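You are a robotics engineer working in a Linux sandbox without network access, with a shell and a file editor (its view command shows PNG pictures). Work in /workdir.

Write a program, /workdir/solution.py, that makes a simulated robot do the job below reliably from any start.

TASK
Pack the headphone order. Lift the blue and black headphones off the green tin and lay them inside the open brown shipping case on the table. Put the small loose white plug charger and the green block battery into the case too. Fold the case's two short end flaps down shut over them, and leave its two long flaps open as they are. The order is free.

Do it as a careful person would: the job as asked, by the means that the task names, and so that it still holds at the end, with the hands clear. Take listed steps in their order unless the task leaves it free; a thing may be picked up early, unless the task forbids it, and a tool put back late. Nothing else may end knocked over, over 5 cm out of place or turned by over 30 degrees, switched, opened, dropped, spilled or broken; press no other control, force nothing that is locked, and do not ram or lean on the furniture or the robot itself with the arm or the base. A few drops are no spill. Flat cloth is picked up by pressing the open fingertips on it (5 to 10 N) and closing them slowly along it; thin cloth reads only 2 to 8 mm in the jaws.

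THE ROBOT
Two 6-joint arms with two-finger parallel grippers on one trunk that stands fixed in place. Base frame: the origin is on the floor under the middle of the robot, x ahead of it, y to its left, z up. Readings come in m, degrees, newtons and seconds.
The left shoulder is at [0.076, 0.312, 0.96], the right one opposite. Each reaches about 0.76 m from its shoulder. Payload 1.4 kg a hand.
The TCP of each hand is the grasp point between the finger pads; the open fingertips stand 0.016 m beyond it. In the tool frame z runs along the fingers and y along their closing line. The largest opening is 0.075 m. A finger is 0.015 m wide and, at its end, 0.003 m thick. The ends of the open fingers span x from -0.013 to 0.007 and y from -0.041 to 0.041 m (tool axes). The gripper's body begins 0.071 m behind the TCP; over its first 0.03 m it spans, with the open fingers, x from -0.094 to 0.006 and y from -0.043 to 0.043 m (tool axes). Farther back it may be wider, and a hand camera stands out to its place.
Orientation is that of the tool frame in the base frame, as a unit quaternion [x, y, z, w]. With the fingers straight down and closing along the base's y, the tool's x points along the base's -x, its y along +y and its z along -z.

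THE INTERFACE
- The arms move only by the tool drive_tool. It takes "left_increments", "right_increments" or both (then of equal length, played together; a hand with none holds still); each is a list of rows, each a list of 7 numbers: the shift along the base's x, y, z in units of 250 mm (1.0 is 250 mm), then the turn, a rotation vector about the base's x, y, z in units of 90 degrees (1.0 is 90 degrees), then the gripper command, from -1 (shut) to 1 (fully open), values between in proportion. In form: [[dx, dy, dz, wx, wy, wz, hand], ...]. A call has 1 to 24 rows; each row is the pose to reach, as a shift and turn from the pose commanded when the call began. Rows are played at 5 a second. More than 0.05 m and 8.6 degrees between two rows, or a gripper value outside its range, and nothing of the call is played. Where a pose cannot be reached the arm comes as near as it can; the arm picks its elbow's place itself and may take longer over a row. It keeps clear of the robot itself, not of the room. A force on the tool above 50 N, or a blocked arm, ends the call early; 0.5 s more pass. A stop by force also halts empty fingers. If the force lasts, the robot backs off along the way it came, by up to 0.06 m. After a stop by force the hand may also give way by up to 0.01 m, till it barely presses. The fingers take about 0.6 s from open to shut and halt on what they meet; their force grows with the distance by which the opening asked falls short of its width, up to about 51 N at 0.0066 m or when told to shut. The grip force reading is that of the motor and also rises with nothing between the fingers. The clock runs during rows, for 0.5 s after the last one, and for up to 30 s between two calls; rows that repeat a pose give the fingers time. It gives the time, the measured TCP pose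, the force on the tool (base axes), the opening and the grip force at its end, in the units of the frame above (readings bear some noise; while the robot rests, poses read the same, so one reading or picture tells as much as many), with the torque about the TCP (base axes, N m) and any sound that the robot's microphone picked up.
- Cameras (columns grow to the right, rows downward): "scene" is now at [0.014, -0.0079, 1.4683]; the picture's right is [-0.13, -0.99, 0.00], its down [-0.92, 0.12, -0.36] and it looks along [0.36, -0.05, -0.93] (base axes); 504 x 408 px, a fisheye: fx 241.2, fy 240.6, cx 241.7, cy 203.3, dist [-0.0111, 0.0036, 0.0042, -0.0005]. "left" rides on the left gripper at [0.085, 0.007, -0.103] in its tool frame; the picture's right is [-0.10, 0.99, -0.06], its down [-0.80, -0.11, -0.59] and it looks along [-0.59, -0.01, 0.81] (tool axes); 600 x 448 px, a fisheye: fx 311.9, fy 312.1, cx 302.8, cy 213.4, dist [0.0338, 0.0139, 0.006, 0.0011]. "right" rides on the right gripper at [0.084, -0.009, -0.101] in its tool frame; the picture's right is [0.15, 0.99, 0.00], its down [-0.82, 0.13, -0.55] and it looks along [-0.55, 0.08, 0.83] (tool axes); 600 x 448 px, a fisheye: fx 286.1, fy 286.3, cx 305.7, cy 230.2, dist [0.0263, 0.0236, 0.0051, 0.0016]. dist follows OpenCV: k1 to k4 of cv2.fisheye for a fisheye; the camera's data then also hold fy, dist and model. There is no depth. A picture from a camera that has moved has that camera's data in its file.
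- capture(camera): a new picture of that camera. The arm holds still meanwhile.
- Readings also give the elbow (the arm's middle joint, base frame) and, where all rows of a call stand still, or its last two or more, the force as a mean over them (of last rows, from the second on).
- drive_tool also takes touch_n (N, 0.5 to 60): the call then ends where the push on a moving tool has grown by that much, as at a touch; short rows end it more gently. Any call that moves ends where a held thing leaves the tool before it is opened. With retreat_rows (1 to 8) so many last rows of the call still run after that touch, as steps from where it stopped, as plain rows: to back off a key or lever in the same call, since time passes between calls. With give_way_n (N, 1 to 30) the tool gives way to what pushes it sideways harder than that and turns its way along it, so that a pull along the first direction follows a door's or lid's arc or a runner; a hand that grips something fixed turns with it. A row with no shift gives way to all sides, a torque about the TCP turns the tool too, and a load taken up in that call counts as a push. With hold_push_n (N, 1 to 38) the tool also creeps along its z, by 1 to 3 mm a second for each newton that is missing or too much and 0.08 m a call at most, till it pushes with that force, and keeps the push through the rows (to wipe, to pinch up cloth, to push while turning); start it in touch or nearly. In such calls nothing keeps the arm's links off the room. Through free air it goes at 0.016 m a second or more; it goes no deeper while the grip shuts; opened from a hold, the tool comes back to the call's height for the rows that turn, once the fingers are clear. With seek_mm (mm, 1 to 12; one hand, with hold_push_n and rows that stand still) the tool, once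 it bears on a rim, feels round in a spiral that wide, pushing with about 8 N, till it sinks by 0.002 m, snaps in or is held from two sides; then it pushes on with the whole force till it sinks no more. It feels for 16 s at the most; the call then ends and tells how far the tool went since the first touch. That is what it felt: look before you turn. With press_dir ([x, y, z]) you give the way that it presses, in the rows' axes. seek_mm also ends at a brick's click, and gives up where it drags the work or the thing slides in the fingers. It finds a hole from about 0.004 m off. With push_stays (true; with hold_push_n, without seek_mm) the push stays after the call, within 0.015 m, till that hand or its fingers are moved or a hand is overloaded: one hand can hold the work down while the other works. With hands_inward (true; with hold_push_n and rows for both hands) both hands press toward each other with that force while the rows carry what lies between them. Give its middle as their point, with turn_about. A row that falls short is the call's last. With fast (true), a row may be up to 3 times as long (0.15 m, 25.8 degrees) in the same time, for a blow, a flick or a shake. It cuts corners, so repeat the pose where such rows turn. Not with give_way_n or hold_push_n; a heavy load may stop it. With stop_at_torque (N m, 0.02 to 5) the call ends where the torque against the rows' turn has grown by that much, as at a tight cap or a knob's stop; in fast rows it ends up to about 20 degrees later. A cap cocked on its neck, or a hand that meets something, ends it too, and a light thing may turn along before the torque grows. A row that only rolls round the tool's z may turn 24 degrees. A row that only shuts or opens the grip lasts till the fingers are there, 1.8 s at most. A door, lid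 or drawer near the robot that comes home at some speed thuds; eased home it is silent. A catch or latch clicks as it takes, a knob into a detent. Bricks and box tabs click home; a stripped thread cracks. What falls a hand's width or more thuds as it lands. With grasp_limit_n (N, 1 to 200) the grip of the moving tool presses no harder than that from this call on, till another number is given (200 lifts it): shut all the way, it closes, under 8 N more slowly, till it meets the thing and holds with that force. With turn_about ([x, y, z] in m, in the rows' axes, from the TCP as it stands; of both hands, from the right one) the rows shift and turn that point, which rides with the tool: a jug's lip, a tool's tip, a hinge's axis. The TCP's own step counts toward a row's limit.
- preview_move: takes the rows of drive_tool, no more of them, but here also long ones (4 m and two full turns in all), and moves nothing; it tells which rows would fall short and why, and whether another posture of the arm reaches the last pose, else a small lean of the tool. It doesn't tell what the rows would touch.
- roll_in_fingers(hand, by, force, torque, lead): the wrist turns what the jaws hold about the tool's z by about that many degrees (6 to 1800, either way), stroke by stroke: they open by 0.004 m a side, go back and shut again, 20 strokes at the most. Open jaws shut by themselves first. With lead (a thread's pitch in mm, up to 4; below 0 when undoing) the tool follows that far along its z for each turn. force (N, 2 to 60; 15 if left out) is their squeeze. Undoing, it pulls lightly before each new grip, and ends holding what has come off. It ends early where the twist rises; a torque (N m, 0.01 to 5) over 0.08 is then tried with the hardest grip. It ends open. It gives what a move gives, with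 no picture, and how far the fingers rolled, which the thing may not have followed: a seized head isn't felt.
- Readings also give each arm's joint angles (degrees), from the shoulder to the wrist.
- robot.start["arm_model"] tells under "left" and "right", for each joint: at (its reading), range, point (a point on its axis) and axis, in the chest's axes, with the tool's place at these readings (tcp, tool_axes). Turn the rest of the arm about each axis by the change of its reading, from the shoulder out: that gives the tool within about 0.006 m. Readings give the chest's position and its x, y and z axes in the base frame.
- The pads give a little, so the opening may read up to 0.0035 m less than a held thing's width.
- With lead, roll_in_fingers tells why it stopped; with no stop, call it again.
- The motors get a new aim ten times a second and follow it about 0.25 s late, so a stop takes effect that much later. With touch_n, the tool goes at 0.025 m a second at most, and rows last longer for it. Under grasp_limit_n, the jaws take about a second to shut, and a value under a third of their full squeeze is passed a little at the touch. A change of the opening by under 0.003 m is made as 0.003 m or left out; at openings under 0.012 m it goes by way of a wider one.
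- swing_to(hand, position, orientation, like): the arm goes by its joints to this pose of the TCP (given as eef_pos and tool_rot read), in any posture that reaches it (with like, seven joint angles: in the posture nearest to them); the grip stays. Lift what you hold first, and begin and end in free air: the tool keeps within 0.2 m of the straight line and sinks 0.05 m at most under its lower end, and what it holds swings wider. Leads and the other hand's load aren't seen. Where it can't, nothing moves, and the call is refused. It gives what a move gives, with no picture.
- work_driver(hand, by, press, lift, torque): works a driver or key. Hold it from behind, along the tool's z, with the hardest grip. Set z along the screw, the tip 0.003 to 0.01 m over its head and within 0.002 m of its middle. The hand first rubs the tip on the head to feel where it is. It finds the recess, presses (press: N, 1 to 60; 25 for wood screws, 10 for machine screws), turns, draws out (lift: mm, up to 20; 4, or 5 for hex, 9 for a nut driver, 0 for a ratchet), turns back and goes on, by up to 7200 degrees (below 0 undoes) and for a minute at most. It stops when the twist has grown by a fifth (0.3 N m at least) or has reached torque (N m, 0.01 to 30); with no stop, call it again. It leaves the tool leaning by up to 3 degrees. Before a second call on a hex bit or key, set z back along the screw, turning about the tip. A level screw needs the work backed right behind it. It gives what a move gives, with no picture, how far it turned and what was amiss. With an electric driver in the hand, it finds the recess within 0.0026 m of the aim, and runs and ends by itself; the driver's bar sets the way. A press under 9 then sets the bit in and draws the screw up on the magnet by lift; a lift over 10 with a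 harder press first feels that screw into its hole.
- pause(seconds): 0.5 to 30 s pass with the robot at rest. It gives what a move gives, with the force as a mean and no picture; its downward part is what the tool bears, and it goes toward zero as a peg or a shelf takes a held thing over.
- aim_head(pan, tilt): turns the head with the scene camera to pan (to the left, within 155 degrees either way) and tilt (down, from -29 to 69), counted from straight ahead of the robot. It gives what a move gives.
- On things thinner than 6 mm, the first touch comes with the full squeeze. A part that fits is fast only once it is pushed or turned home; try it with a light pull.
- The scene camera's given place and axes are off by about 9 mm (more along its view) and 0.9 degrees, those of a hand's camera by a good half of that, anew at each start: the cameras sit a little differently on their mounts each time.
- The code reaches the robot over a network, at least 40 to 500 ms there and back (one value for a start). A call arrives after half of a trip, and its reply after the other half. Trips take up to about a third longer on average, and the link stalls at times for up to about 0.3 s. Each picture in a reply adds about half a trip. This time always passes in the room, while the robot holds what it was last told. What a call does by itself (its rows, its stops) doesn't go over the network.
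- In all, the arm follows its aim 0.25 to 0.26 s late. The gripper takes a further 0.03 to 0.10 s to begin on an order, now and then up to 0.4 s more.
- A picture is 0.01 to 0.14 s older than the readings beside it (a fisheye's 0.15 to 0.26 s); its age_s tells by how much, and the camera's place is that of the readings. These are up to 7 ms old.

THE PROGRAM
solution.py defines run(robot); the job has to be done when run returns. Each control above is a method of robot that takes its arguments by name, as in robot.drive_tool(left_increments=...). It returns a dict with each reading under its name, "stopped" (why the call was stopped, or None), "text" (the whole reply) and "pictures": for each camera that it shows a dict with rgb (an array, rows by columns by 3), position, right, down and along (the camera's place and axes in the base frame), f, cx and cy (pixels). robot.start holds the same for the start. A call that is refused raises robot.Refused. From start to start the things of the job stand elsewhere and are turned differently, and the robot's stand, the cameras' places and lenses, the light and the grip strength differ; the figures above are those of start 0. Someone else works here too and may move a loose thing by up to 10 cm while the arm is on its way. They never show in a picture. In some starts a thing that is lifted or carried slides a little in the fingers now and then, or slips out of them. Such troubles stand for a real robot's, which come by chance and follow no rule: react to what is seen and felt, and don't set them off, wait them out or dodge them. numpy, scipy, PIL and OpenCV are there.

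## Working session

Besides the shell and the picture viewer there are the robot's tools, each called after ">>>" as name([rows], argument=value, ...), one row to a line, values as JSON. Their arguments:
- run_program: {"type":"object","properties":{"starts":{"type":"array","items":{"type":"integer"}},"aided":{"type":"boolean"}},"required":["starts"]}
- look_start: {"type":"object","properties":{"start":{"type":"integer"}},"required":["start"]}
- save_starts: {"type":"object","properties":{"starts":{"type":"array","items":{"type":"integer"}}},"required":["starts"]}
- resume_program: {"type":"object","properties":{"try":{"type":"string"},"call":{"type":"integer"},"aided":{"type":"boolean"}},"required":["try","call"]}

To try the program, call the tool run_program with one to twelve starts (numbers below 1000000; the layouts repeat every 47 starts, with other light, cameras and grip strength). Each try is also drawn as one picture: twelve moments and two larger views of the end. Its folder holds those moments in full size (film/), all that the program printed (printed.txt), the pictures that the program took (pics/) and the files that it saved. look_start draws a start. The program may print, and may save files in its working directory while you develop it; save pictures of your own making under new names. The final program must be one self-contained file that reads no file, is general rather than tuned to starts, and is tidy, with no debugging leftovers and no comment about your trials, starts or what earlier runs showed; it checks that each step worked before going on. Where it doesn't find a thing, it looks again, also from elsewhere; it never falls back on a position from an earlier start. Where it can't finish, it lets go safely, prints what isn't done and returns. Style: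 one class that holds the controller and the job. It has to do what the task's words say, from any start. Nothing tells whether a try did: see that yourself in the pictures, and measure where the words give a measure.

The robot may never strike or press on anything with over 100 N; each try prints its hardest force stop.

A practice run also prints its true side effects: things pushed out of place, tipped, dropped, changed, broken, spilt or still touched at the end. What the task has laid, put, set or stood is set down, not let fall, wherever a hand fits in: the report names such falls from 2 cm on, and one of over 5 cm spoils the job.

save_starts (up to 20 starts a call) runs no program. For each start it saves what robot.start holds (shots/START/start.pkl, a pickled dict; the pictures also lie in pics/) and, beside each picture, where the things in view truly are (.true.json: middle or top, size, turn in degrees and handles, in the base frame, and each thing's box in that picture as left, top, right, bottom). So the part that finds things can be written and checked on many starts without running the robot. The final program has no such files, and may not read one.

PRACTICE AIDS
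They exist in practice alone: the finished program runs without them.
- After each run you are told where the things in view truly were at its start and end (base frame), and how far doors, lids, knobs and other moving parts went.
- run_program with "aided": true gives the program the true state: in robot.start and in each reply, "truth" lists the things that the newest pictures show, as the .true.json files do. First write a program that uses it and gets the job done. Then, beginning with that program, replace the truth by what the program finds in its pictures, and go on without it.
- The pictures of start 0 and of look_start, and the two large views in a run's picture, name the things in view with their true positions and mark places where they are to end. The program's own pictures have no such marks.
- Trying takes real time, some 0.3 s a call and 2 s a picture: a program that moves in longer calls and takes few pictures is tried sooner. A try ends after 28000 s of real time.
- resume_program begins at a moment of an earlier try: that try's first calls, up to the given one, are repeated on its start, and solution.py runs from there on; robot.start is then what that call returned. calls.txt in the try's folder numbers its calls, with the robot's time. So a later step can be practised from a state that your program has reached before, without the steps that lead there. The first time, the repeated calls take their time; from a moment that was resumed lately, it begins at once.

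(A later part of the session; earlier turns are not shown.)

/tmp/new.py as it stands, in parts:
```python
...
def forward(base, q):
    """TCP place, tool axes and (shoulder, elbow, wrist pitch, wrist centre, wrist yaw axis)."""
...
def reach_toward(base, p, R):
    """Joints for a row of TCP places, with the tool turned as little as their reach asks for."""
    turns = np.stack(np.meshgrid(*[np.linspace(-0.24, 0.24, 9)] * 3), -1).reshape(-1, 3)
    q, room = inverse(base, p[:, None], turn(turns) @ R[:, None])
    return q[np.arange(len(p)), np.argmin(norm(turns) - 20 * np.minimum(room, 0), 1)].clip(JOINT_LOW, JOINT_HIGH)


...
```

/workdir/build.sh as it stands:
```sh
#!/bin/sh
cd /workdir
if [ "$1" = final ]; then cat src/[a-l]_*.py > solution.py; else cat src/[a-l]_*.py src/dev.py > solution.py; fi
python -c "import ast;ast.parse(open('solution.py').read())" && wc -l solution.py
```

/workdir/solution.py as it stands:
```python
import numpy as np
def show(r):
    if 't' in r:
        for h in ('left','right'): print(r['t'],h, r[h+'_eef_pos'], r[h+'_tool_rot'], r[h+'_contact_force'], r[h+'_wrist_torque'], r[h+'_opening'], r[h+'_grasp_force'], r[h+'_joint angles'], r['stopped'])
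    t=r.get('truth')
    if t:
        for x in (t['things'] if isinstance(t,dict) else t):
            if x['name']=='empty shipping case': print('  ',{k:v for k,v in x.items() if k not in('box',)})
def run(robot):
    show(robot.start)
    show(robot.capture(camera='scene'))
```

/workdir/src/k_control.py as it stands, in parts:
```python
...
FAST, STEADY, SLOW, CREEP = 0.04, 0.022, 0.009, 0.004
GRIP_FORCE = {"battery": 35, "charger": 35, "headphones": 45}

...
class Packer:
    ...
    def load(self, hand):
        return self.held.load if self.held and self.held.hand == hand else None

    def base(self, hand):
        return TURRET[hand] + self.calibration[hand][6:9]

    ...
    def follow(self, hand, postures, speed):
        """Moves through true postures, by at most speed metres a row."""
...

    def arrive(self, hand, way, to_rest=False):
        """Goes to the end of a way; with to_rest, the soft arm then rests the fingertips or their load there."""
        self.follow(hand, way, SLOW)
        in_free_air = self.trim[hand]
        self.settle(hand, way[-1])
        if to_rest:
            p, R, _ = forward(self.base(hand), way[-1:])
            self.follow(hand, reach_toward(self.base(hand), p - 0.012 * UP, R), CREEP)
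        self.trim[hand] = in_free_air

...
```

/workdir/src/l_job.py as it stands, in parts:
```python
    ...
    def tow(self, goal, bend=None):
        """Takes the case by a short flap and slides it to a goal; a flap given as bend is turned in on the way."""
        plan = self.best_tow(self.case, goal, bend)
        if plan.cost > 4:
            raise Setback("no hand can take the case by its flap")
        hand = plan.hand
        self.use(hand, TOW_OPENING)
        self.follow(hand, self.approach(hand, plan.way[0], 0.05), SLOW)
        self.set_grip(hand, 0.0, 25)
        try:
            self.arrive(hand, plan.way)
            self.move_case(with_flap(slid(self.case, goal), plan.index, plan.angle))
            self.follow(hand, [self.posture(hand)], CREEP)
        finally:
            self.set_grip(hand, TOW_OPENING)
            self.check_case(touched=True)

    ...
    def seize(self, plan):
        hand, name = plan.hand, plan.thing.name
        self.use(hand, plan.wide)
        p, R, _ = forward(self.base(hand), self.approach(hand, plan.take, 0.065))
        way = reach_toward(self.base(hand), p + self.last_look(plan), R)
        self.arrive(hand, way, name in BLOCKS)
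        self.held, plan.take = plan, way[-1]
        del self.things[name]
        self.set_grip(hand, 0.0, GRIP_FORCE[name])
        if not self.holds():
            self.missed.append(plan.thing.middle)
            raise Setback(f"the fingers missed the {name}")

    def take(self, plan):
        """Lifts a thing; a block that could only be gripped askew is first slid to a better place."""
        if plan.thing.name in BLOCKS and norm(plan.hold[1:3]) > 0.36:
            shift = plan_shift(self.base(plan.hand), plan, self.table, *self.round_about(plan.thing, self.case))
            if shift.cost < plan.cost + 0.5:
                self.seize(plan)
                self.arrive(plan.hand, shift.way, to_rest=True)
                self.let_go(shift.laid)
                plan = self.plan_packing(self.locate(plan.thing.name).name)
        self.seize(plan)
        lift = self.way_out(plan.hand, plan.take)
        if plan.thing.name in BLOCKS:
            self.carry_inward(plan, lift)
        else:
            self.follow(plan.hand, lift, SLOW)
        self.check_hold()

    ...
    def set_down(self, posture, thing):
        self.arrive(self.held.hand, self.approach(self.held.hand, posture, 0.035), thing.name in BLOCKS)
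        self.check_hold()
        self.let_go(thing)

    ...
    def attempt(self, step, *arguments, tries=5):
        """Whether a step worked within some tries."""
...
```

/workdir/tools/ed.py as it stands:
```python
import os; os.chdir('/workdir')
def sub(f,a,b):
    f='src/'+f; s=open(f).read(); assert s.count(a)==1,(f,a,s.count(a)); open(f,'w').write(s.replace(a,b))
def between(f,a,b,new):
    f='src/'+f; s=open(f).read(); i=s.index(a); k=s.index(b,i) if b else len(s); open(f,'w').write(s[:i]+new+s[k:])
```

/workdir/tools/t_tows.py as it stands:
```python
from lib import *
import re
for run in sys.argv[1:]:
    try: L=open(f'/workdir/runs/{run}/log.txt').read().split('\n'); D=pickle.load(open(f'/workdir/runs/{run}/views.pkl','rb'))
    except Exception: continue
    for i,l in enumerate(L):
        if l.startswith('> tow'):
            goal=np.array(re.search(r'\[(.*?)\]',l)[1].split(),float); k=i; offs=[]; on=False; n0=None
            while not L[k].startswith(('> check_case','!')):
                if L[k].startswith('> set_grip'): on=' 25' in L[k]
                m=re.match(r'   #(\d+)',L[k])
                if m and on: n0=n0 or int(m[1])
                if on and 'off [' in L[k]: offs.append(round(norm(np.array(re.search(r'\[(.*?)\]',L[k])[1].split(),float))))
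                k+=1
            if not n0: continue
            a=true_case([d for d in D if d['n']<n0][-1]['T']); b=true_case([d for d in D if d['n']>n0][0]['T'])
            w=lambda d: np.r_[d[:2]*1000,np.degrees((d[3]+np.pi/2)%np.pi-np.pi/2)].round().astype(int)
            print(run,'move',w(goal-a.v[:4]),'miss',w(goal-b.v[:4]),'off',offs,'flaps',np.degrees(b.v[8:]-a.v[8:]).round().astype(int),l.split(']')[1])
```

View /workdir/runs/034_start209/film.png

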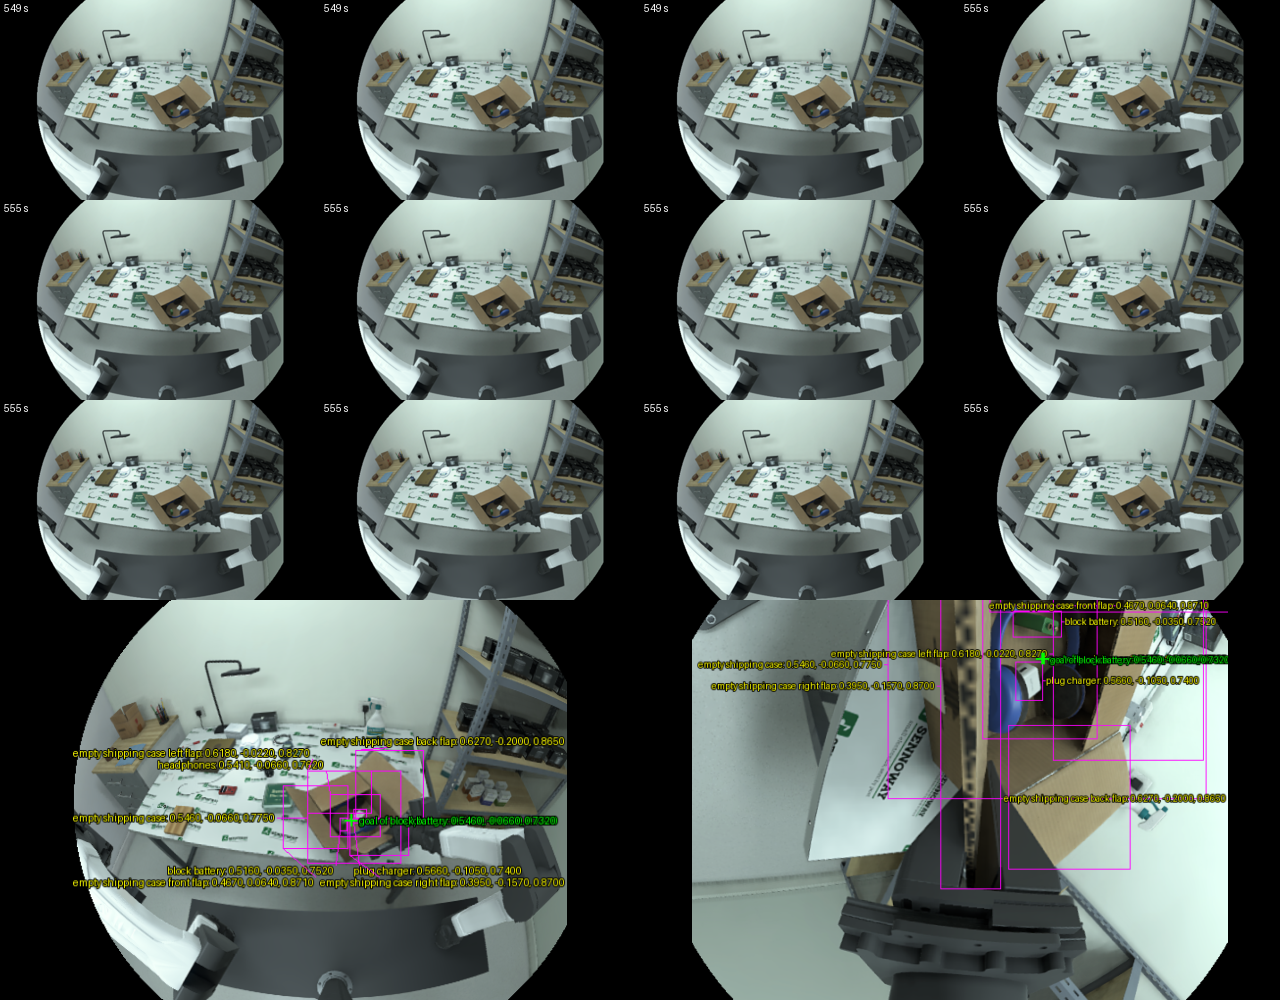

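```bash
cd /workdir && sed -n 176,188p runs/031_start209/calls.txt | tr '\n' ';' && python - <<'E'
exec(open('/workdir/tools/ed.py').read())
sub('l_job.py','''        """Takes the case by a short flap and slides it to a goal; a flap given as bend is turned in on the way."""
''','''        """Takes the case by a short flap and slides it to a goal; a flap given as bend is turned in on the way.

        The held end is raised a little, since a case that is pressed onto the table sticks.
        """
''')
sub('l_job.py','''            self.arrive(hand, plan.way)
''','''            self.arrive(hand, self.raised(hand, plan.way, RESTING), to_rest=True)
''')
sub('k_control.py','''            p, R, _ = forward(self.base(hand), way[-1:])
            self.follow(hand, reach_toward(self.base(hand), p - 0.012 * UP, R), CREEP)
''','''            self.follow(hand, self.raised(hand, way[-1:], -RESTING), CREEP)
''')
sub('k_control.py','''    def arrive(self''','''    def raised(self, hand, way, height):
        p, R, _ = forward(self.base(hand), way)
        return reach_toward(self.base(hand), p + height * UP, R)

    def arrive(self''')
sub('k_control.py','''GRIP_FORCE = {''','''RESTING = 0.012
GRIP_FORCE = {''')
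E
./build.sh; cat >> solution.py <<'E'

def work(self):
    global RESTING
    self.attempt(self.survey)
    z=self.case.table; y0=np.pi*round((self.case.yaw+0.15)/np.pi)
    for goal in ([0.546,-0.06,32],[0.618,-0.118,12],[0.52,-0.03,-5],[0.618,-0.118,12],[0.58,-0.05,-9],[0.618,-0.118,12]):
        self.attempt(self.tow,np.r_[goal[:2],z,y0+np.radians(goal[2])],tries=1)
    return []
Packer.work=work
E
cp solution.py /tmp/towtest.py
```

```text
176 423.3 s drive_tool;177 424.2 s drive_tool;178 425.6 s drive_tool;179 429.4 s drive_tool;180 431.0 s drive_tool;181 432.6 s drive_tool;182 433.8 s pause;183 434.1 s capture;184 449.4 s drive_tool;185 453.1 s drive_tool;186 458.1 s drive_tool;187 459.3 s pause;188 459.4 s capture;2151 solution.py
```

>>> resume_program(try="031_start209", call=182, aided=true)

```text
start 209: the program crashed; ended at 434 s after 0 calls; force stops 0; side effects: case was pushed out of place; picture: runs/035_start209/film.png
truly, at the start (base frame, m): headphones middle [0.645, 0.224, 0.807], turned -89.0 degrees; case top [0.618, -0.118, 0.729], turned -168.0 degrees; plug charger middle [0.415, -0.267, 0.734], turned 123.0 degrees; empty shipping case middle [0.618, -0.118, 0.775], turned -168.0 degrees; block battery middle [0.398, -0.338, 0.746], turned 171.0 degrees; empty shipping case right flap middle [0.435, -0.158, 0.858], turned to 56.1 degrees (shut -90.0, open 60.0); empty shipping case left flap middle [0.769, -0.084, 0.881], turned to 15.0 degrees (shut -90.0, open 60.0); biscuit tin lid middle [0.644, 0.224, 0.767], turned -89.0 degrees; biscuit tin middle [0.644, 0.224, 0.747], turned -89.0 degrees; empty shipping case front flap middle [0.585, 0.031, 0.871], turned to 45.0 degrees (shut -90.0, open 60.0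); empty shipping case back flap middle [0.651, -0.266, 0.87], turned to 45.1 degrees (shut -90.0, open 60.0); music player middle [0.711, 0.492, 0.73], turned -5.0 degrees; black speaker middle [0.813, 0.302, 0.748], turned -80.0 degrees
truly, at the end (base frame, m): headphones middle [0.577, -0.052, 0.762], turned -18.0 degrees; case top [0.582, -0.056, 0.729], turned 171.0 degrees; plug charger middle [0.571, -0.097, 0.74], turned -77.0 degrees; empty shipping case middle [0.582, -0.056, 0.775], turned 171.0 degrees; block battery middle [0.578, -0.012, 0.752], turned 157.0 degrees; empty shipping case right flap middle [0.4, -0.026, 0.861], turned to 51.9 degrees (shut -90.0, open 60.0); empty shipping case left flap middle [0.735, -0.081, 0.881], turned to 15.3 degrees (shut -90.0, open 60.0); empty shipping case front flap middle [0.607, 0.094, 0.871], turned to 44.9 degrees (shut -90.0, open 60.0); empty shipping case back flap middle [0.557, -0.208, 0.867], turned to 49.3 degrees (shut -90.0, open 60.0); biscuit tin lid middle [0.644, 0.224, 0.767], turned -89.0 degrees; biscuit tin middle [0.644, 0.224, 0.747], turned -89.0 degrees
truly, parts that move: empty shipping case right flap turns from -90 (shut) to 60 (open) degrees: 56.1 at the start, 51.2 to 57.6 on the way, 51.9 at the end; empty shipping case left flap turns from -90 (shut) to 60 (open) degrees: 15 at the start, 15 to 15.3 on the way, 15.3 at the end; empty shipping case front flap turns from -90 (shut) to 60 (open) degrees: 45 at the start, 44.8 to 45.2 on the way, 44.9 at the end; empty shipping case back flap turns from -90 (shut) to 60 (open) degrees: 45.1 at the start, 45.1 to 49.3 on the way, 49.3 at the end
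Traceback (most recent call last):
  File "solution.py", line 2129, in run
    r=Spy(robot); r.views=[]; traced(Packer); s=Packer(r); ft=find_thing; fi=fit_thing
                                                ~~~~~~^^^
  File "solution.py", line 1432, in __init__
    self.mounts = {hand: self.mount_of(hand, read_picture(robot.start["pictures"][hand])) for hand in HANDS}
                                                          ~~~~~~~~~~~~~~~~~~~~~~~^^^^^^
KeyError: 'left'
```

```bash
cd /workdir && git -C /workdir status 2>/dev/null | head -3; grep -n "RESTING" src/*.py; cat > src/probe5.py <<'E'

def work(self):
    self.attempt(self.survey)
    z=self.case.table; y0=np.pi*round((self.case.yaw+0.15)/np.pi)
    for goal in ([0.546,-0.06,32],[0.618,-0.118,12],[0.52,-0.03,-5],[0.618,-0.118,12],[0.58,-0.05,-9],[0.618,-0.118,12]):
        self.attempt(self.tow,np.r_[goal[:2],z,y0+np.radians(goal[2])],tries=1)
    return []
Packer.work=work
_run=run
def run(robot):
    pics=robot.start.setdefault('pictures',{})
    for c in ('scene','left','right'):
        if c not in pics: pics[c]=robot.capture(camera=c)['pictures'][c]
    _run(robot)
E
./build.sh; cat src/probe5.py >> solution.py
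```

```text
src/k_control.py:7:RESTING = 0.012
src/k_control.py:100:            self.follow(hand, self.raised(hand, way[-1:], -RESTING), CREEP)
src/l_job.py:28:            self.arrive(hand, self.raised(hand, plan.way, RESTING), to_rest=True)
2151 solution.py
```

>>> resume_program(try="031_start209", call=182, aided=true)

```text
start 209: the program ran to its end; ended at 651 s after 100 calls; force stops 0; side effects: case was pushed out of place; picture: runs/036_start209/film.png
truly, at the start (base frame, m): headphones middle [0.645, 0.224, 0.807], turned -89.0 degrees; case top [0.618, -0.118, 0.729], turned -168.0 degrees; plug charger middle [0.415, -0.267, 0.734], turned 123.0 degrees; empty shipping case middle [0.618, -0.118, 0.775], turned -168.0 degrees; block battery middle [0.398, -0.338, 0.746], turned 171.0 degrees; empty shipping case right flap middle [0.435, -0.158, 0.858], turned to 56.1 degrees (shut -90.0, open 60.0); empty shipping case left flap middle [0.769, -0.084, 0.881], turned to 15.0 degrees (shut -90.0, open 60.0); biscuit tin lid middle [0.644, 0.224, 0.767], turned -89.0 degrees; biscuit tin middle [0.644, 0.224, 0.747], turned -89.0 degrees; empty shipping case front flap middle [0.585, 0.031, 0.871], turned to 45.0 degrees (shut -90.0, open 60.0); empty shipping case back flap middle [0.651, -0.266, 0.87], turned to 45.1 degrees (shut -90.0, open 60.0); music player middle [0.711, 0.492, 0.73], turned -5.0 degrees; black speaker middle [0.813, 0.302, 0.748], turned -80.0 degrees
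truly, at the end (base frame, m): headphones middle [0.517, -0.053, 0.762], turned -1.0 degrees; case top [0.521, -0.053, 0.729], turned -174.0 degrees; plug charger middle [0.527, -0.101, 0.74], turned -59.0 degrees; empty shipping case middle [0.521, -0.053, 0.775], turned -174.0 degrees; block battery middle [0.506, -0.012, 0.752], turned 172.0 degrees; empty shipping case right flap middle [0.398, -0.065, 0.881], turned to -17.2 degrees (shut -90.0, open 60.0); empty shipping case left flap middle [0.675, -0.037, 0.881], turned to 15.5 degrees (shut -90.0, open 60.0)
truly, parts that move: empty shipping case right flap turns from -90 (shut) to 60 (open) degrees: 56.1 at the start, -17.2 to 56.1 on the way, -17.2 at the end; empty shipping case left flap turns from -90 (shut) to 60 (open) degrees: 15 at the start, 15 to 15.5 on the way, 15.5 at the end; empty shipping case front flap turns from -90 (shut) to 60 (open) degrees: 45 at the start, 44.9 to 49.7 on the way, 49.7 at the end; empty shipping case back flap turns from -90 (shut) to 60 (open) degrees: 45.1 at the start, 45.1 to 52.2 on the way, 51.5 at the end
Setback: the right arm fell short.
Setback: stopped in row 9 (right hand): the held thing left the tool; the commanded pose is now the measured one.
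Setback: the case has been moved.
The order is packed and the end flaps are shut.
```

```bash
cd /workdir && (cd tools; python t_tows.py 036_start209); awk '/^> tow/{p=1} p' runs/036_start209/log.txt | grep -E "^> (tow|set_grip|arrive|check_case)|^   #[0-9]+ (left|right)|off \[|^! tow|^< best_tow" | cut -c1-135 | awk '/off \[/{printf " %s", $0; next} {printf "\n%s", $0}' | sed -E 's/ +/ /g' | head -120
```

```text
036_start209 move [-36  -4  41] miss [-5 38  7] off [21, 20, 16, 15, 4] flaps [-10   2   0   0] 
036_start209 move [ 67 -20 -13] miss [ 68 -20 -13] off [48, 45, 1] flaps [-8  0  0  0] 
036_start209 move [-30  68 -30] miss [-2 -4 -1] off [17, 13, 6, 6, 1] flaps [0 0 0 1] 
036_start209 move [ 96 -92  16] miss [ 97 -65   6] off [] flaps [-51   0   0   3] 

> tow [ 0.546 -0.06 0.728 0.559]
< best_tow {hand=right index=2 cost=0.017} 0.3s
> set_grip right 0.045 15
 #30 right 3 t 510.1 [0.497, -0.054, 0.989] F [0.9, 0.6, -0.8] open 0.0445 0.0 
 #31 right 10 t 512.8 [0.3374, -0.0142, 0.9506] F [3.7, 4.5, 0.1] open 0.0445 0.1 off [-1. 2. -1.]
 #34 right 8 t 516.7 [0.3613, -0.0159, 0.9084] F [-0.4, 4.0, 1.4] open 0.0445 0.1 off [-1. 4. 5.]
 #35 right 1 t 517.6 [0.3612, -0.0176, 0.9058] F [-0.9, 0.5, 2.0] open 0.0445 0.1 off [-1. 2. 2.]
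 #36 right 1 t 518.5 [0.3617, -0.0186, 0.9041] F [-1.5, -3.5, 0.9] open 0.0445 0.1 off [-1. 1. 1.]
 #37 right 6 t 520.4 [0.3975, -0.0322, 0.8698] F [0.9, 3.0, 1.2] open 0.0445 0.1 off [-0. -1. 3.]
> set_grip right 0.000 25
 #38 right 3 t 523.7 [0.3954, -0.0328, 0.8665] F [-1.0, -0.2, 1.2] open 0.0022 24.3 
> arrive right <(12, 6)>
 #39 right 19 t 528.2 [0.3857, -0.1793, 0.8704] F [2.3, 0.9, -0.5] open 0.0026 25.2 off [ -4. -16. -13.]
 #40 right 2 t 529.3 [0.3857, -0.1787, 0.8717] F [4.2, 0.2, -3.3] open 0.0026 26.1 off [ -4. -16. -11.]
 #41 right 2 t 530.3 [0.386, -0.1765, 0.8736] F [-4.5, -4.7, -2.4] open 0.0026 25.9 off [ -4. -13. -9.]
 #42 right 4 t 531.8 [0.3863, -0.1768, 0.8732] F [-5.6, -7.9, 8.1] open 0.0026 26.0 off [ -4. -14. 2.]
 #43 right 9 t 534.3 [0.3858, -0.1795, 0.8716] F [1.0, 0.4, 1.8] open 0.0022 25.1 off [-0. -3. -2.]
> set_grip right 0.045
 #44 right 3 t 535.8 [0.3847, -0.1788, 0.871] F [-1.2, -0.9, 0.1] open 0.0451 0.2 
> check_case
 #45 right 12 t 538.9 [0.3303, -0.2234, 0.9363] F [-1.4, 1.3, -3.4] open 0.0451 0.1 off [-2. -1. -7.]
 #46 right 24 t 544.4 [0.1105, -0.4606, 1.1729] F [-2.1, -1.1, -5.2] open 0.0451 0.0 
 #47 right 1 t 545.6 [0.0988, -0.4546, 1.1813] F [-3.2, 0.0, -5.5] open 0.0451 0.1 off [-1. 0. 1.]
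> tow [ 0.618 -0.118 0.728 0.209]
< best_tow {hand=right index=2 cost=0.007} 0.3s
 #50 right 12 t 550.9 [0.3227, -0.2157, 0.9494] F [1.4, -2.0, 1.3] open 0.0451 0.0 off [1. 1. 5.]
 #53 right 7 t 554.5 [0.3576, -0.1882, 0.9137] F [-0.1, -0.8, 2.3] open 0.0451 0.0 off [-1. 1. 5.]
 #54 right 1 t 555.4 [0.3585, -0.1889, 0.9107] F [0.2, -1.1, 3.0] open 0.0451 0.0 off [0. 1. 2.]
 #55 right 6 t 557.3 [0.3844, -0.1777, 0.8732] F [-0.2, -1.1, 2.3] open 0.0451 0.1 off [-2. 0. 1.]
> set_grip right 0.000 25
 #56 right 3 t 561.1 [0.3831, -0.1784, 0.8722] F [0.5, -2.2, 2.0] open 0.0022 25.1 
> arrive right <(12, 6)>
 #57 right 8 t 563.9 [0.3914, -0.1731, 0.8748] F [-24.4, -13.2, 24.2] open 0.0035 24.2 off [-45. -13. -11.]
 #58 right 3 t 565.1 [0.3937, -0.1718, 0.8707] F [-24.0, -11.7, 31.6] open 0.0035 25.4 off [-43. -12. -3.]
 #59 right 12 t 568.2 [0.3922, -0.1723, 0.872] F [-0.2, -2.5, 3.7] open 0.0026 20.8 off [-1. -0. 1.]
> set_grip right 0.045
 #60 right 3 t 569.7 [0.3926, -0.172, 0.8711] F [-0.6, -0.6, 1.8] open 0.0454 0.0 
> check_case
 #61 right 9 t 572.2 [0.3463, -0.2104, 0.918] F [5.1, 2.8, 0.5] open 0.0454 0.1 off [ 2. 1. -1.]
 #62 right 13 t 575.8 [0.0996, -0.455, 1.1825] F [0.2, -0.3, 2.3] open 0.0454 0.0 off [-0. -0. 2.]
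> tow [ 0.52 -0.03 0.728 -0.087]
< best_tow {hand=right index=2 cost=0.002} 0.3s
 #65 right 24 t 583.3 [0.3387, -0.2211, 0.9798] F [-0.1, -1.0, 2.2] open 0.0454 0.1 
 #66 right 1 t 584.2 [0.3326, -0.203, 0.9694] F [1.3, -0.3, 1.3] open 0.0454 0.0 off [-1. -2. 5.]
 #69 right 8 t 588.0 [0.3691, -0.1813, 0.9215] F [-2.2, 0.2, 1.7] open 0.0454 0.1 off [-1. 0. 5.]
 #70 right 1 t 588.9 [0.37, -0.1815, 0.9191] F [-0.6, 1.2, 1.8] open 0.0454 0.1 off [-0. 0. 3.]
 #71 right 5 t 590.6 [0.3901, -0.1723, 0.8831] F [0.2, 0.0, 2.5] open 0.0454 0.1 off [0. 1. 3.]
> set_grip right 0.000 25
 #72 right 3 t 593.9 [0.3877, -0.1728, 0.8794] F [-1.7, -0.4, 1.8] open 0.0022 25.0 
> arrive right <(12, 6)>
 #73 right 20 t 598.6 [0.3456, -0.0344, 0.8885] F [-0.5, -6.3, -2.0] open 0.0022 25.1 off [ -1. -15. -8.]
 #74 right 2 t 599.7 [0.3444, -0.0311, 0.8894] F [1.5, -4.8, -5.4] open 0.0022 24.8 off [ -2. -11. -7.]
 #75 right 1 t 600.6 [0.3449, -0.0241, 0.8921] F [1.9, -0.6, -5.0] open 0.0022 24.8 off [-2. -4. -4.]
 #76 right 4 t 602.1 [0.3469, -0.0187, 0.8905] F [1.3, 0.4, -0.5] open 0.0022 24.9 off [-0. 1. 6.]
 #77 right 5 t 603.8 [0.347, -0.0187, 0.8897] F [-0.5, -3.3, -0.6] open 0.0022 24.5 off [ 0. -0. -1.]
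> set_grip right 0.045
 #78 right 3 t 605.5 [0.3477, -0.0189, 0.8894] F [0.6, 1.7, 0.4] open 0.0448 0.2 
> check_case
 #79 right 13 t 608.8 [0.3031, -0.0177, 0.9653] F [-1.3, -0.3, -2.0] open 0.0448 0.0 off [-1. 2. -8.]
 #80 right 21 t 613.7 [0.0998, -0.4567, 1.1812] F [2.3, -0.5, 0.1] open 0.0448 0.1 off [-0. -2. 1.]
> tow [ 0.618 -0.118 0.728 0.209]
< best_tow {hand=right index=2 cost=0.000} 0.2s
 #83 right 21 t 620.5 [0.3053, -0.0182, 0.9819] F [-2.0, -4.0, -1.2] open 0.0448 0.0 off [0. 2. 5.]
 #86 right 7 t 624.1 [0.3153, -0.0173, 0.9368] F [-0.5, 0.8, 2.3] open 0.0448 0.1 off [-2. 3. 7.]
 #87 right 1 t 625.0 [0.318, -0.0195, 0.9322] F [-2.1, -0.9, 0.3] open 0.0448 0.0 off [0. 0. 2.]
 #88 right 7 t 627.1 [0.3485, -0.0202, 0.8846] F [0.1, 0.3, 2.1] open 0.0448 0.0 off [-1. -0. 3.]
> set_grip right 0.000 25
 #89 right 3 t 630.4 [0.3492, -0.0209, 0.8809] F [-1.9, -0.2, 1.1] open 0.0022 24.9 
> arrive right <(12, 6)>
 #90 right 20 t 635.1 [0.3773, -0.0833, 0.897] F [-20.8, 12.2, 20.5] open 0.0077 27.9 
> set_grip right 0.045
 #91 right 3 t 636.6 [0.4103, -0.1002, 0.8973] F [-9.3, 8.2, 11.2] open 0.0464 9.9 
! tow the right arm fell short
> tow [ 0.58 -0.05 0.728 -0.157]
< best_tow {hand=right index=2 cost=0.000} 0.3s
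 #92 right 17 t 639.5 [0.4048, -0.0976, 0.8955] F [-0.8, -0.3, 0.4] open 0.0448 0.0 stopped in row 9 (right hand): the held thing lef
! tow stopped in row 9 (right hand): the held thing left the tool; the commanded pose is now the measured one
> tow [ 0.618 -0.118 0.728 0.209]
< best_tow {hand=right index=2 cost=0.000} 0.3s
 #93 right 10 t 642.5 [0.4272, -0.1012, 0.9505] F [-2.1, 0.7, -2.0] open 0.0448 0.0 off [-1. 0. -6.]
 #94 right 5 t 644.2 [0.3057, -0.0203, 0.9739] F [1.1, 1.8, -0.8] open 0.0448 0.1 off [ 1. -0. -3.]
! tow the case has been moved
 #97 right 21 t 650.7 [0.099, -0.4583, 1.1789] F [1.9, 0.1, -2.7] open 0.0448 0.1 off [-1. -4. -2.]
```

```bash
cd /workdir && python - <<'E'
exec(open('/workdir/tools/ed.py').read())
sub('k_control.py','''    def arrive(self, hand, way, to_rest=False):
        """Goes to the end of a way; with to_rest, the soft arm then rests the fingertips or their load there."""''','''    def arrive(self, hand, way, sink=0.0):
        """Goes to the end of a way; with sink, the soft arm then aims so much lower, to rest its fingers or load."""''')
sub('k_control.py','''        if to_rest:
            self.follow(hand, self.raised(hand, way[-1:], -RESTING), CREEP)''','''        if sink:
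            self.follow(hand, self.raised(hand, way[-1:], -sink), CREEP)''')
sub('k_control.py','RESTING = 0.012\n','RESTING, TOW_LIFT = 0.012, 0.03\n')
sub('l_job.py','self.arrive(hand, self.raised(hand, plan.way, RESTING), to_rest=True)','self.arrive(hand, self.raised(hand, plan.way, TOW_LIFT), TOW_LIFT)')
sub('l_job.py','self.arrive(hand, way, name in BLOCKS)','self.arrive(hand, way, RESTING * (name in BLOCKS))')
sub('l_job.py','self.arrive(plan.hand, shift.way, to_rest=True)','self.arrive(plan.hand, shift.way, RESTING)')
sub('l_job.py','posture, 0.035), thing.name in BLOCKS)','posture, 0.035), RESTING * (thing.name in BLOCKS))')
E
cat > tools/tw.sh <<'E'
#!/bin/sh
# the gripped part of each tow
awk '/^> tow/{print} /^> set_grip/{p=($0~/ 25$/)} p||/^! tow/' /workdir/runs/$1/log.txt | grep -E "^> tow|^   #[0-9]+ (left|right)|off \[|^! tow" | cut -c1-135 | awk '/off \[/{printf " %s", $0; next} {printf "\n%s", $0}' | sed -E 's/ +/ /g'; echo
E
./build.sh; cat src/probe5.py >> solution.py
```

```text
2151 solution.py
```

>>> resume_program(try="031_start209", call=182, aided=true)

```text
start 209: the program ran to its end; ended at 729 s after 133 calls; force stops 0; side effects: case was pushed out of place; picture: runs/037_start209/film.png
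truly, at the start (base frame, m): headphones middle [0.645, 0.224, 0.807], turned -89.0 degrees; case top [0.618, -0.118, 0.729], turned -168.0 degrees; plug charger middle [0.415, -0.267, 0.734], turned 123.0 degrees; empty shipping case middle [0.618, -0.118, 0.775], turned -168.0 degrees; block battery middle [0.398, -0.338, 0.746], turned 171.0 degrees; empty shipping case right flap middle [0.435, -0.158, 0.858], turned to 56.1 degrees (shut -90.0, open 60.0); empty shipping case left flap middle [0.769, -0.084, 0.881], turned to 15.0 degrees (shut -90.0, open 60.0); biscuit tin lid middle [0.644, 0.224, 0.767], turned -89.0 degrees; biscuit tin middle [0.644, 0.224, 0.747], turned -89.0 degrees; empty shipping case front flap middle [0.585, 0.031, 0.871], turned to 45.0 degrees (shut -90.0, open 60.0); empty shipping case back flap middle [0.651, -0.266, 0.87], turned to 45.1 degrees (shut -90.0, open 60.0); music player middle [0.711, 0.492, 0.73], turned -5.0 degrees; black speaker middle [0.813, 0.302, 0.748], turned -80.0 degrees
truly, at the end (base frame, m): headphones middle [0.561, -0.105, 0.762], turned 4.0 degrees; case top [0.565, -0.108, 0.729], turned -167.0 degrees; plug charger middle [0.574, -0.149, 0.74], turned -55.0 degrees; empty shipping case middle [0.565, -0.108, 0.775], turned -167.0 degrees; block battery middle [0.546, -0.069, 0.752], turned 179.0 degrees; empty shipping case right flap middle [0.415, -0.142, 0.881], turned to 14.3 degrees (shut -90.0, open 60.0); empty shipping case left flap middle [0.716, -0.073, 0.881], turned to 15.5 degrees (shut -90.0, open 60.0)
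truly, parts that move: empty shipping case right flap turns from -90 (shut) to 60 (open) degrees: 56.1 at the start, -25.9 to 56.1 on the way, 14.3 at the end; empty shipping case left flap turns from -90 (shut) to 60 (open) degrees: 15 at the start, 15 to 15.7 on the way, 15.5 at the end; empty shipping case front flap turns from -90 (shut) to 60 (open) degrees: 45 at the start, 44.9 to 49.1 on the way, 49.1 at the end; empty shipping case back flap turns from -90 (shut) to 60 (open) degrees: 45.1 at the start, 45.1 to 53.5 on the way, 53.3 at the end
Setback: the right arm fell short.
The order is packed and the end flaps are shut.
```

```bash
cd /workdir && r=$(ls runs | tail -1); (cd tools; python t_tows.py $r); sh tools/tw.sh $r
```

```text
037_start209 move [-36  -4  41] miss [ 1 37  6] off [21, 20, 16, 18, 2] flaps [-11   0   0   0] 
037_start209 move [ 73 -21 -14] miss [ 46 -27  -6] off [41, 34, 3] flaps [-5  0  0  0] 
037_start209 move [-52  61 -23] miss [11 13  1] off [13, 7, 6, 11, 2] flaps [-1  3  0  0] 
037_start209 move [109 -75  18] miss [ 87 -35   3] off [] flaps [-62   0   0   1] 
037_start209 move [ 49  33 -18] miss [19 -8  0] off [9, 7, 11, 12, 9] flaps [16  1  0  2] 
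037_start209 move [ 57 -76  21] miss [ 53 -10  -1] off [32, 36, 3] flaps [24  0  0  1] 

> tow [ 0.546 -0.06 0.728 0.559]
 #37 right 3 t 524.7 [0.395, -0.0307, 0.867] F [-1.3, -1.0, 2.1] open 0.0022 24.8 
 #38 right 21 t 529.5 [0.3832, -0.1769, 0.8863] F [4.1, 1.5, -3.4] open 0.0026 25.3 off [ -6. -14. -15.]
 #39 right 2 t 530.6 [0.384, -0.1769, 0.8885] F [-0.2, -1.8, -4.4] open 0.0026 26.2 off [ -5. -14. -13.]
 #40 right 2 t 531.8 [0.3857, -0.1757, 0.8926] F [3.6, -0.9, -1.8] open 0.0026 25.9 off [ -4. -13. -8.]
 #41 right 8 t 534.0 [0.3827, -0.1802, 0.8724] F [-6.7, -8.5, 11.0] open 0.0026 25.8 off [ -7. -17. 1.]
 #42 right 11 t 536.9 [0.3818, -0.1825, 0.8712] F [2.0, -0.5, -2.0] open 0.0022 25.1 off [-1. -2. -1.]
> tow [ 0.618 -0.118 0.728 0.209]
 #55 right 3 t 563.4 [0.38, -0.1792, 0.8708] F [0.3, -1.1, -0.2] open 0.0022 25.0 
 #56 right 10 t 566.1 [0.4045, -0.1521, 0.8786] F [-5.9, -1.1, 0.4] open 0.0026 25.9 off [-32. 8. -25.]
 #57 right 8 t 568.4 [0.4049, -0.1504, 0.8755] F [-17.6, -4.0, 21.7] open 0.0026 26.3 off [-32. 10. 2.]
 #58 right 9 t 571.0 [0.4018, -0.1498, 0.8744] F [-1.3, -0.1, 4.7] open 0.0022 25.5 off [-3. 1. -1.]
> tow [ 0.52 -0.03 0.728 -0.087]
 #70 right 3 t 596.9 [0.4018, -0.1519, 0.8775] F [-1.4, -1.0, 0.7] open 0.0022 25.1 
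 #71 right 20 t 601.6 [0.3384, -0.0249, 0.8999] F [-1.6, -6.4, -3.3] open 0.0022 25.0 off [ -6. -3. -11.]
 #72 right 1 t 602.5 [0.3401, -0.0234, 0.9052] F [-0.3, -2.5, -1.3] open 0.0022 25.2 off [-4. -2. -6.]
 #73 right 1 t 603.4 [0.3404, -0.0234, 0.9063] F [0.4, -2.3, -2.4] open 0.0022 24.8 off [-4. -2. -4.]
 #74 right 8 t 605.6 [0.3358, -0.0252, 0.8877] F [-3.7, 0.0, 4.4] open 0.0026 25.4 off [-8. -3. 7.]
 #75 right 5 t 607.3 [0.3346, -0.0259, 0.887] F [-0.6, 1.4, 1.3] open 0.0022 25.5 off [-1. -1. -1.]
> tow [ 0.618 -0.118 0.728 0.209]
 #87 right 3 t 633.6 [0.3334, -0.032, 0.8832] F [-0.9, -0.3, 0.7] open 0.0022 24.3 
 #88 right 22 t 639.2 [0.3799, -0.1213, 0.8947] F [-19.5, 8.6, 13.8] open 0.0035 24.4 
! tow the right arm fell short
> tow [ 0.58 -0.05 0.728 -0.157]
 #103 left 3 t 670.4 [0.4365, -0.0917, 0.9224] F [-5.3, 3.7, -0.9] open 0.0022 24.9 
 #104 left 15 t 674.2 [0.4621, -0.0216, 0.9511] F [-10.8, 5.5, -4.0] open 0.0022 24.8 off [6. 6. 1.]
 #105 left 1 t 675.1 [0.4603, -0.0245, 0.9526] F [3.0, -1.2, -2.4] open 0.0022 24.8 off [5. 4. 3.]
 #106 left 1 t 676.0 [0.4619, -0.0264, 0.9584] F [-15.9, 9.4, -6.6] open 0.0026 25.4 off [7. 2. 8.]
 #107 left 8 t 678.2 [0.4507, -0.0241, 0.9294] F [6.9, -2.8, 2.7] open 0.0022 24.8 off [-5. 4. 10.]
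 #108 left 4 t 679.7 [0.4553, -0.0206, 0.9369] F [-6.1, 3.3, -4.8] open 0.0022 24.8 off [5. 3. 7.]
> tow [ 0.618 -0.118 0.728 0.209]
 #121 right 3 t 707.8 [0.4322, -0.0551, 0.8898] F [2.3, 0.8, 0.6] open 0.0022 25.1 
 #122 right 18 t 712.1 [0.4507, -0.1732, 0.9143] F [2.4, 2.9, 0.6] open 0.0026 26.4 off [-29. 5. -13.]
 #123 right 8 t 714.4 [0.4439, -0.1739, 0.8935] F [5.2, 3.1, 6.1] open 0.0026 25.6 off [-36. 4. -4.]
 #124 right 10 t 717.1 [0.441, -0.1735, 0.8935] F [-3.1, 1.0, 1.3] open 0.0022 25.5 off [-3. 0. -0.]
```

```bash
cd /workdir; ls; ls src tools; wc -l src/*.py; cat build.sh
```

```text
build.sh
carry.pkl
final_v1.py
final_v2.py
pics
runs
shots
solution.py
src
src_bak_026
start0
tools
view
src:
a_kin.py
b_geom.py
c_case.py
d_shapes.py
dev.py
e_plan.py
f_flap.py
g_table.py
h_find.py
k_control.py
l_job.py
probe1.py
probe2.py
probe3.py
probe4.py
probe5.py
probe_base.py

tools:
common.py
ed.py
kin0.py
lg.sh
lib.py
mk_carry.py
mkdata.py
sm.sh
t.py
t_46.py
t_ba.py
t_bat.py
t_batt.py
t_bend.py
t_c3.py
t_cal.py
t_cal2.py
t_cal3.py
t_carry.py
t_carry2.py
t_carry3.py
t_case.py
t_chg.py
t_chg2.py
t_crops.py
t_cue.py
t_edge205.py
t_err.py
t_find.py
t_fit.py
t_flap.py
t_gap.py
t_grips.py
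t_hang.py
t_hp.py
t_hp2.py
t_lag.py
t_last.py
t_lay.py
t_moved.py
t_plan.py
t_pose.py
t_rank.py
t_scan.py
t_scan2.py
t_search.py
t_show.py
t_strokes.py
t_tmp.py
t_tow.py
t_tows.py
t_track.py
train.py
truecam.py
tw.sh
   108 src/a_kin.py
   208 src/b_geom.py
   394 src/c_case.py
    65 src/d_shapes.py
    87 src/dev.py
   143 src/e_plan.py
   151 src/f_flap.py
    44 src/g_table.py
   295 src/h_find.py
   337 src/k_control.py
   319 src/l_job.py
    37 src/probe1.py
    46 src/probe2.py
    20 src/probe3.py
    11 src/probe4.py
    14 src/probe5.py
    45 src/probe_base.py
  2324 total
#!/bin/sh
cd /workdir
if [ "$1" = final ]; then cat src/[a-l]_*.py > solution.py; else cat src/[a-l]_*.py src/dev.py > solution.py; fi
python -c "import ast;ast.parse(open('solution.py').read())" && wc -l solution.py
```

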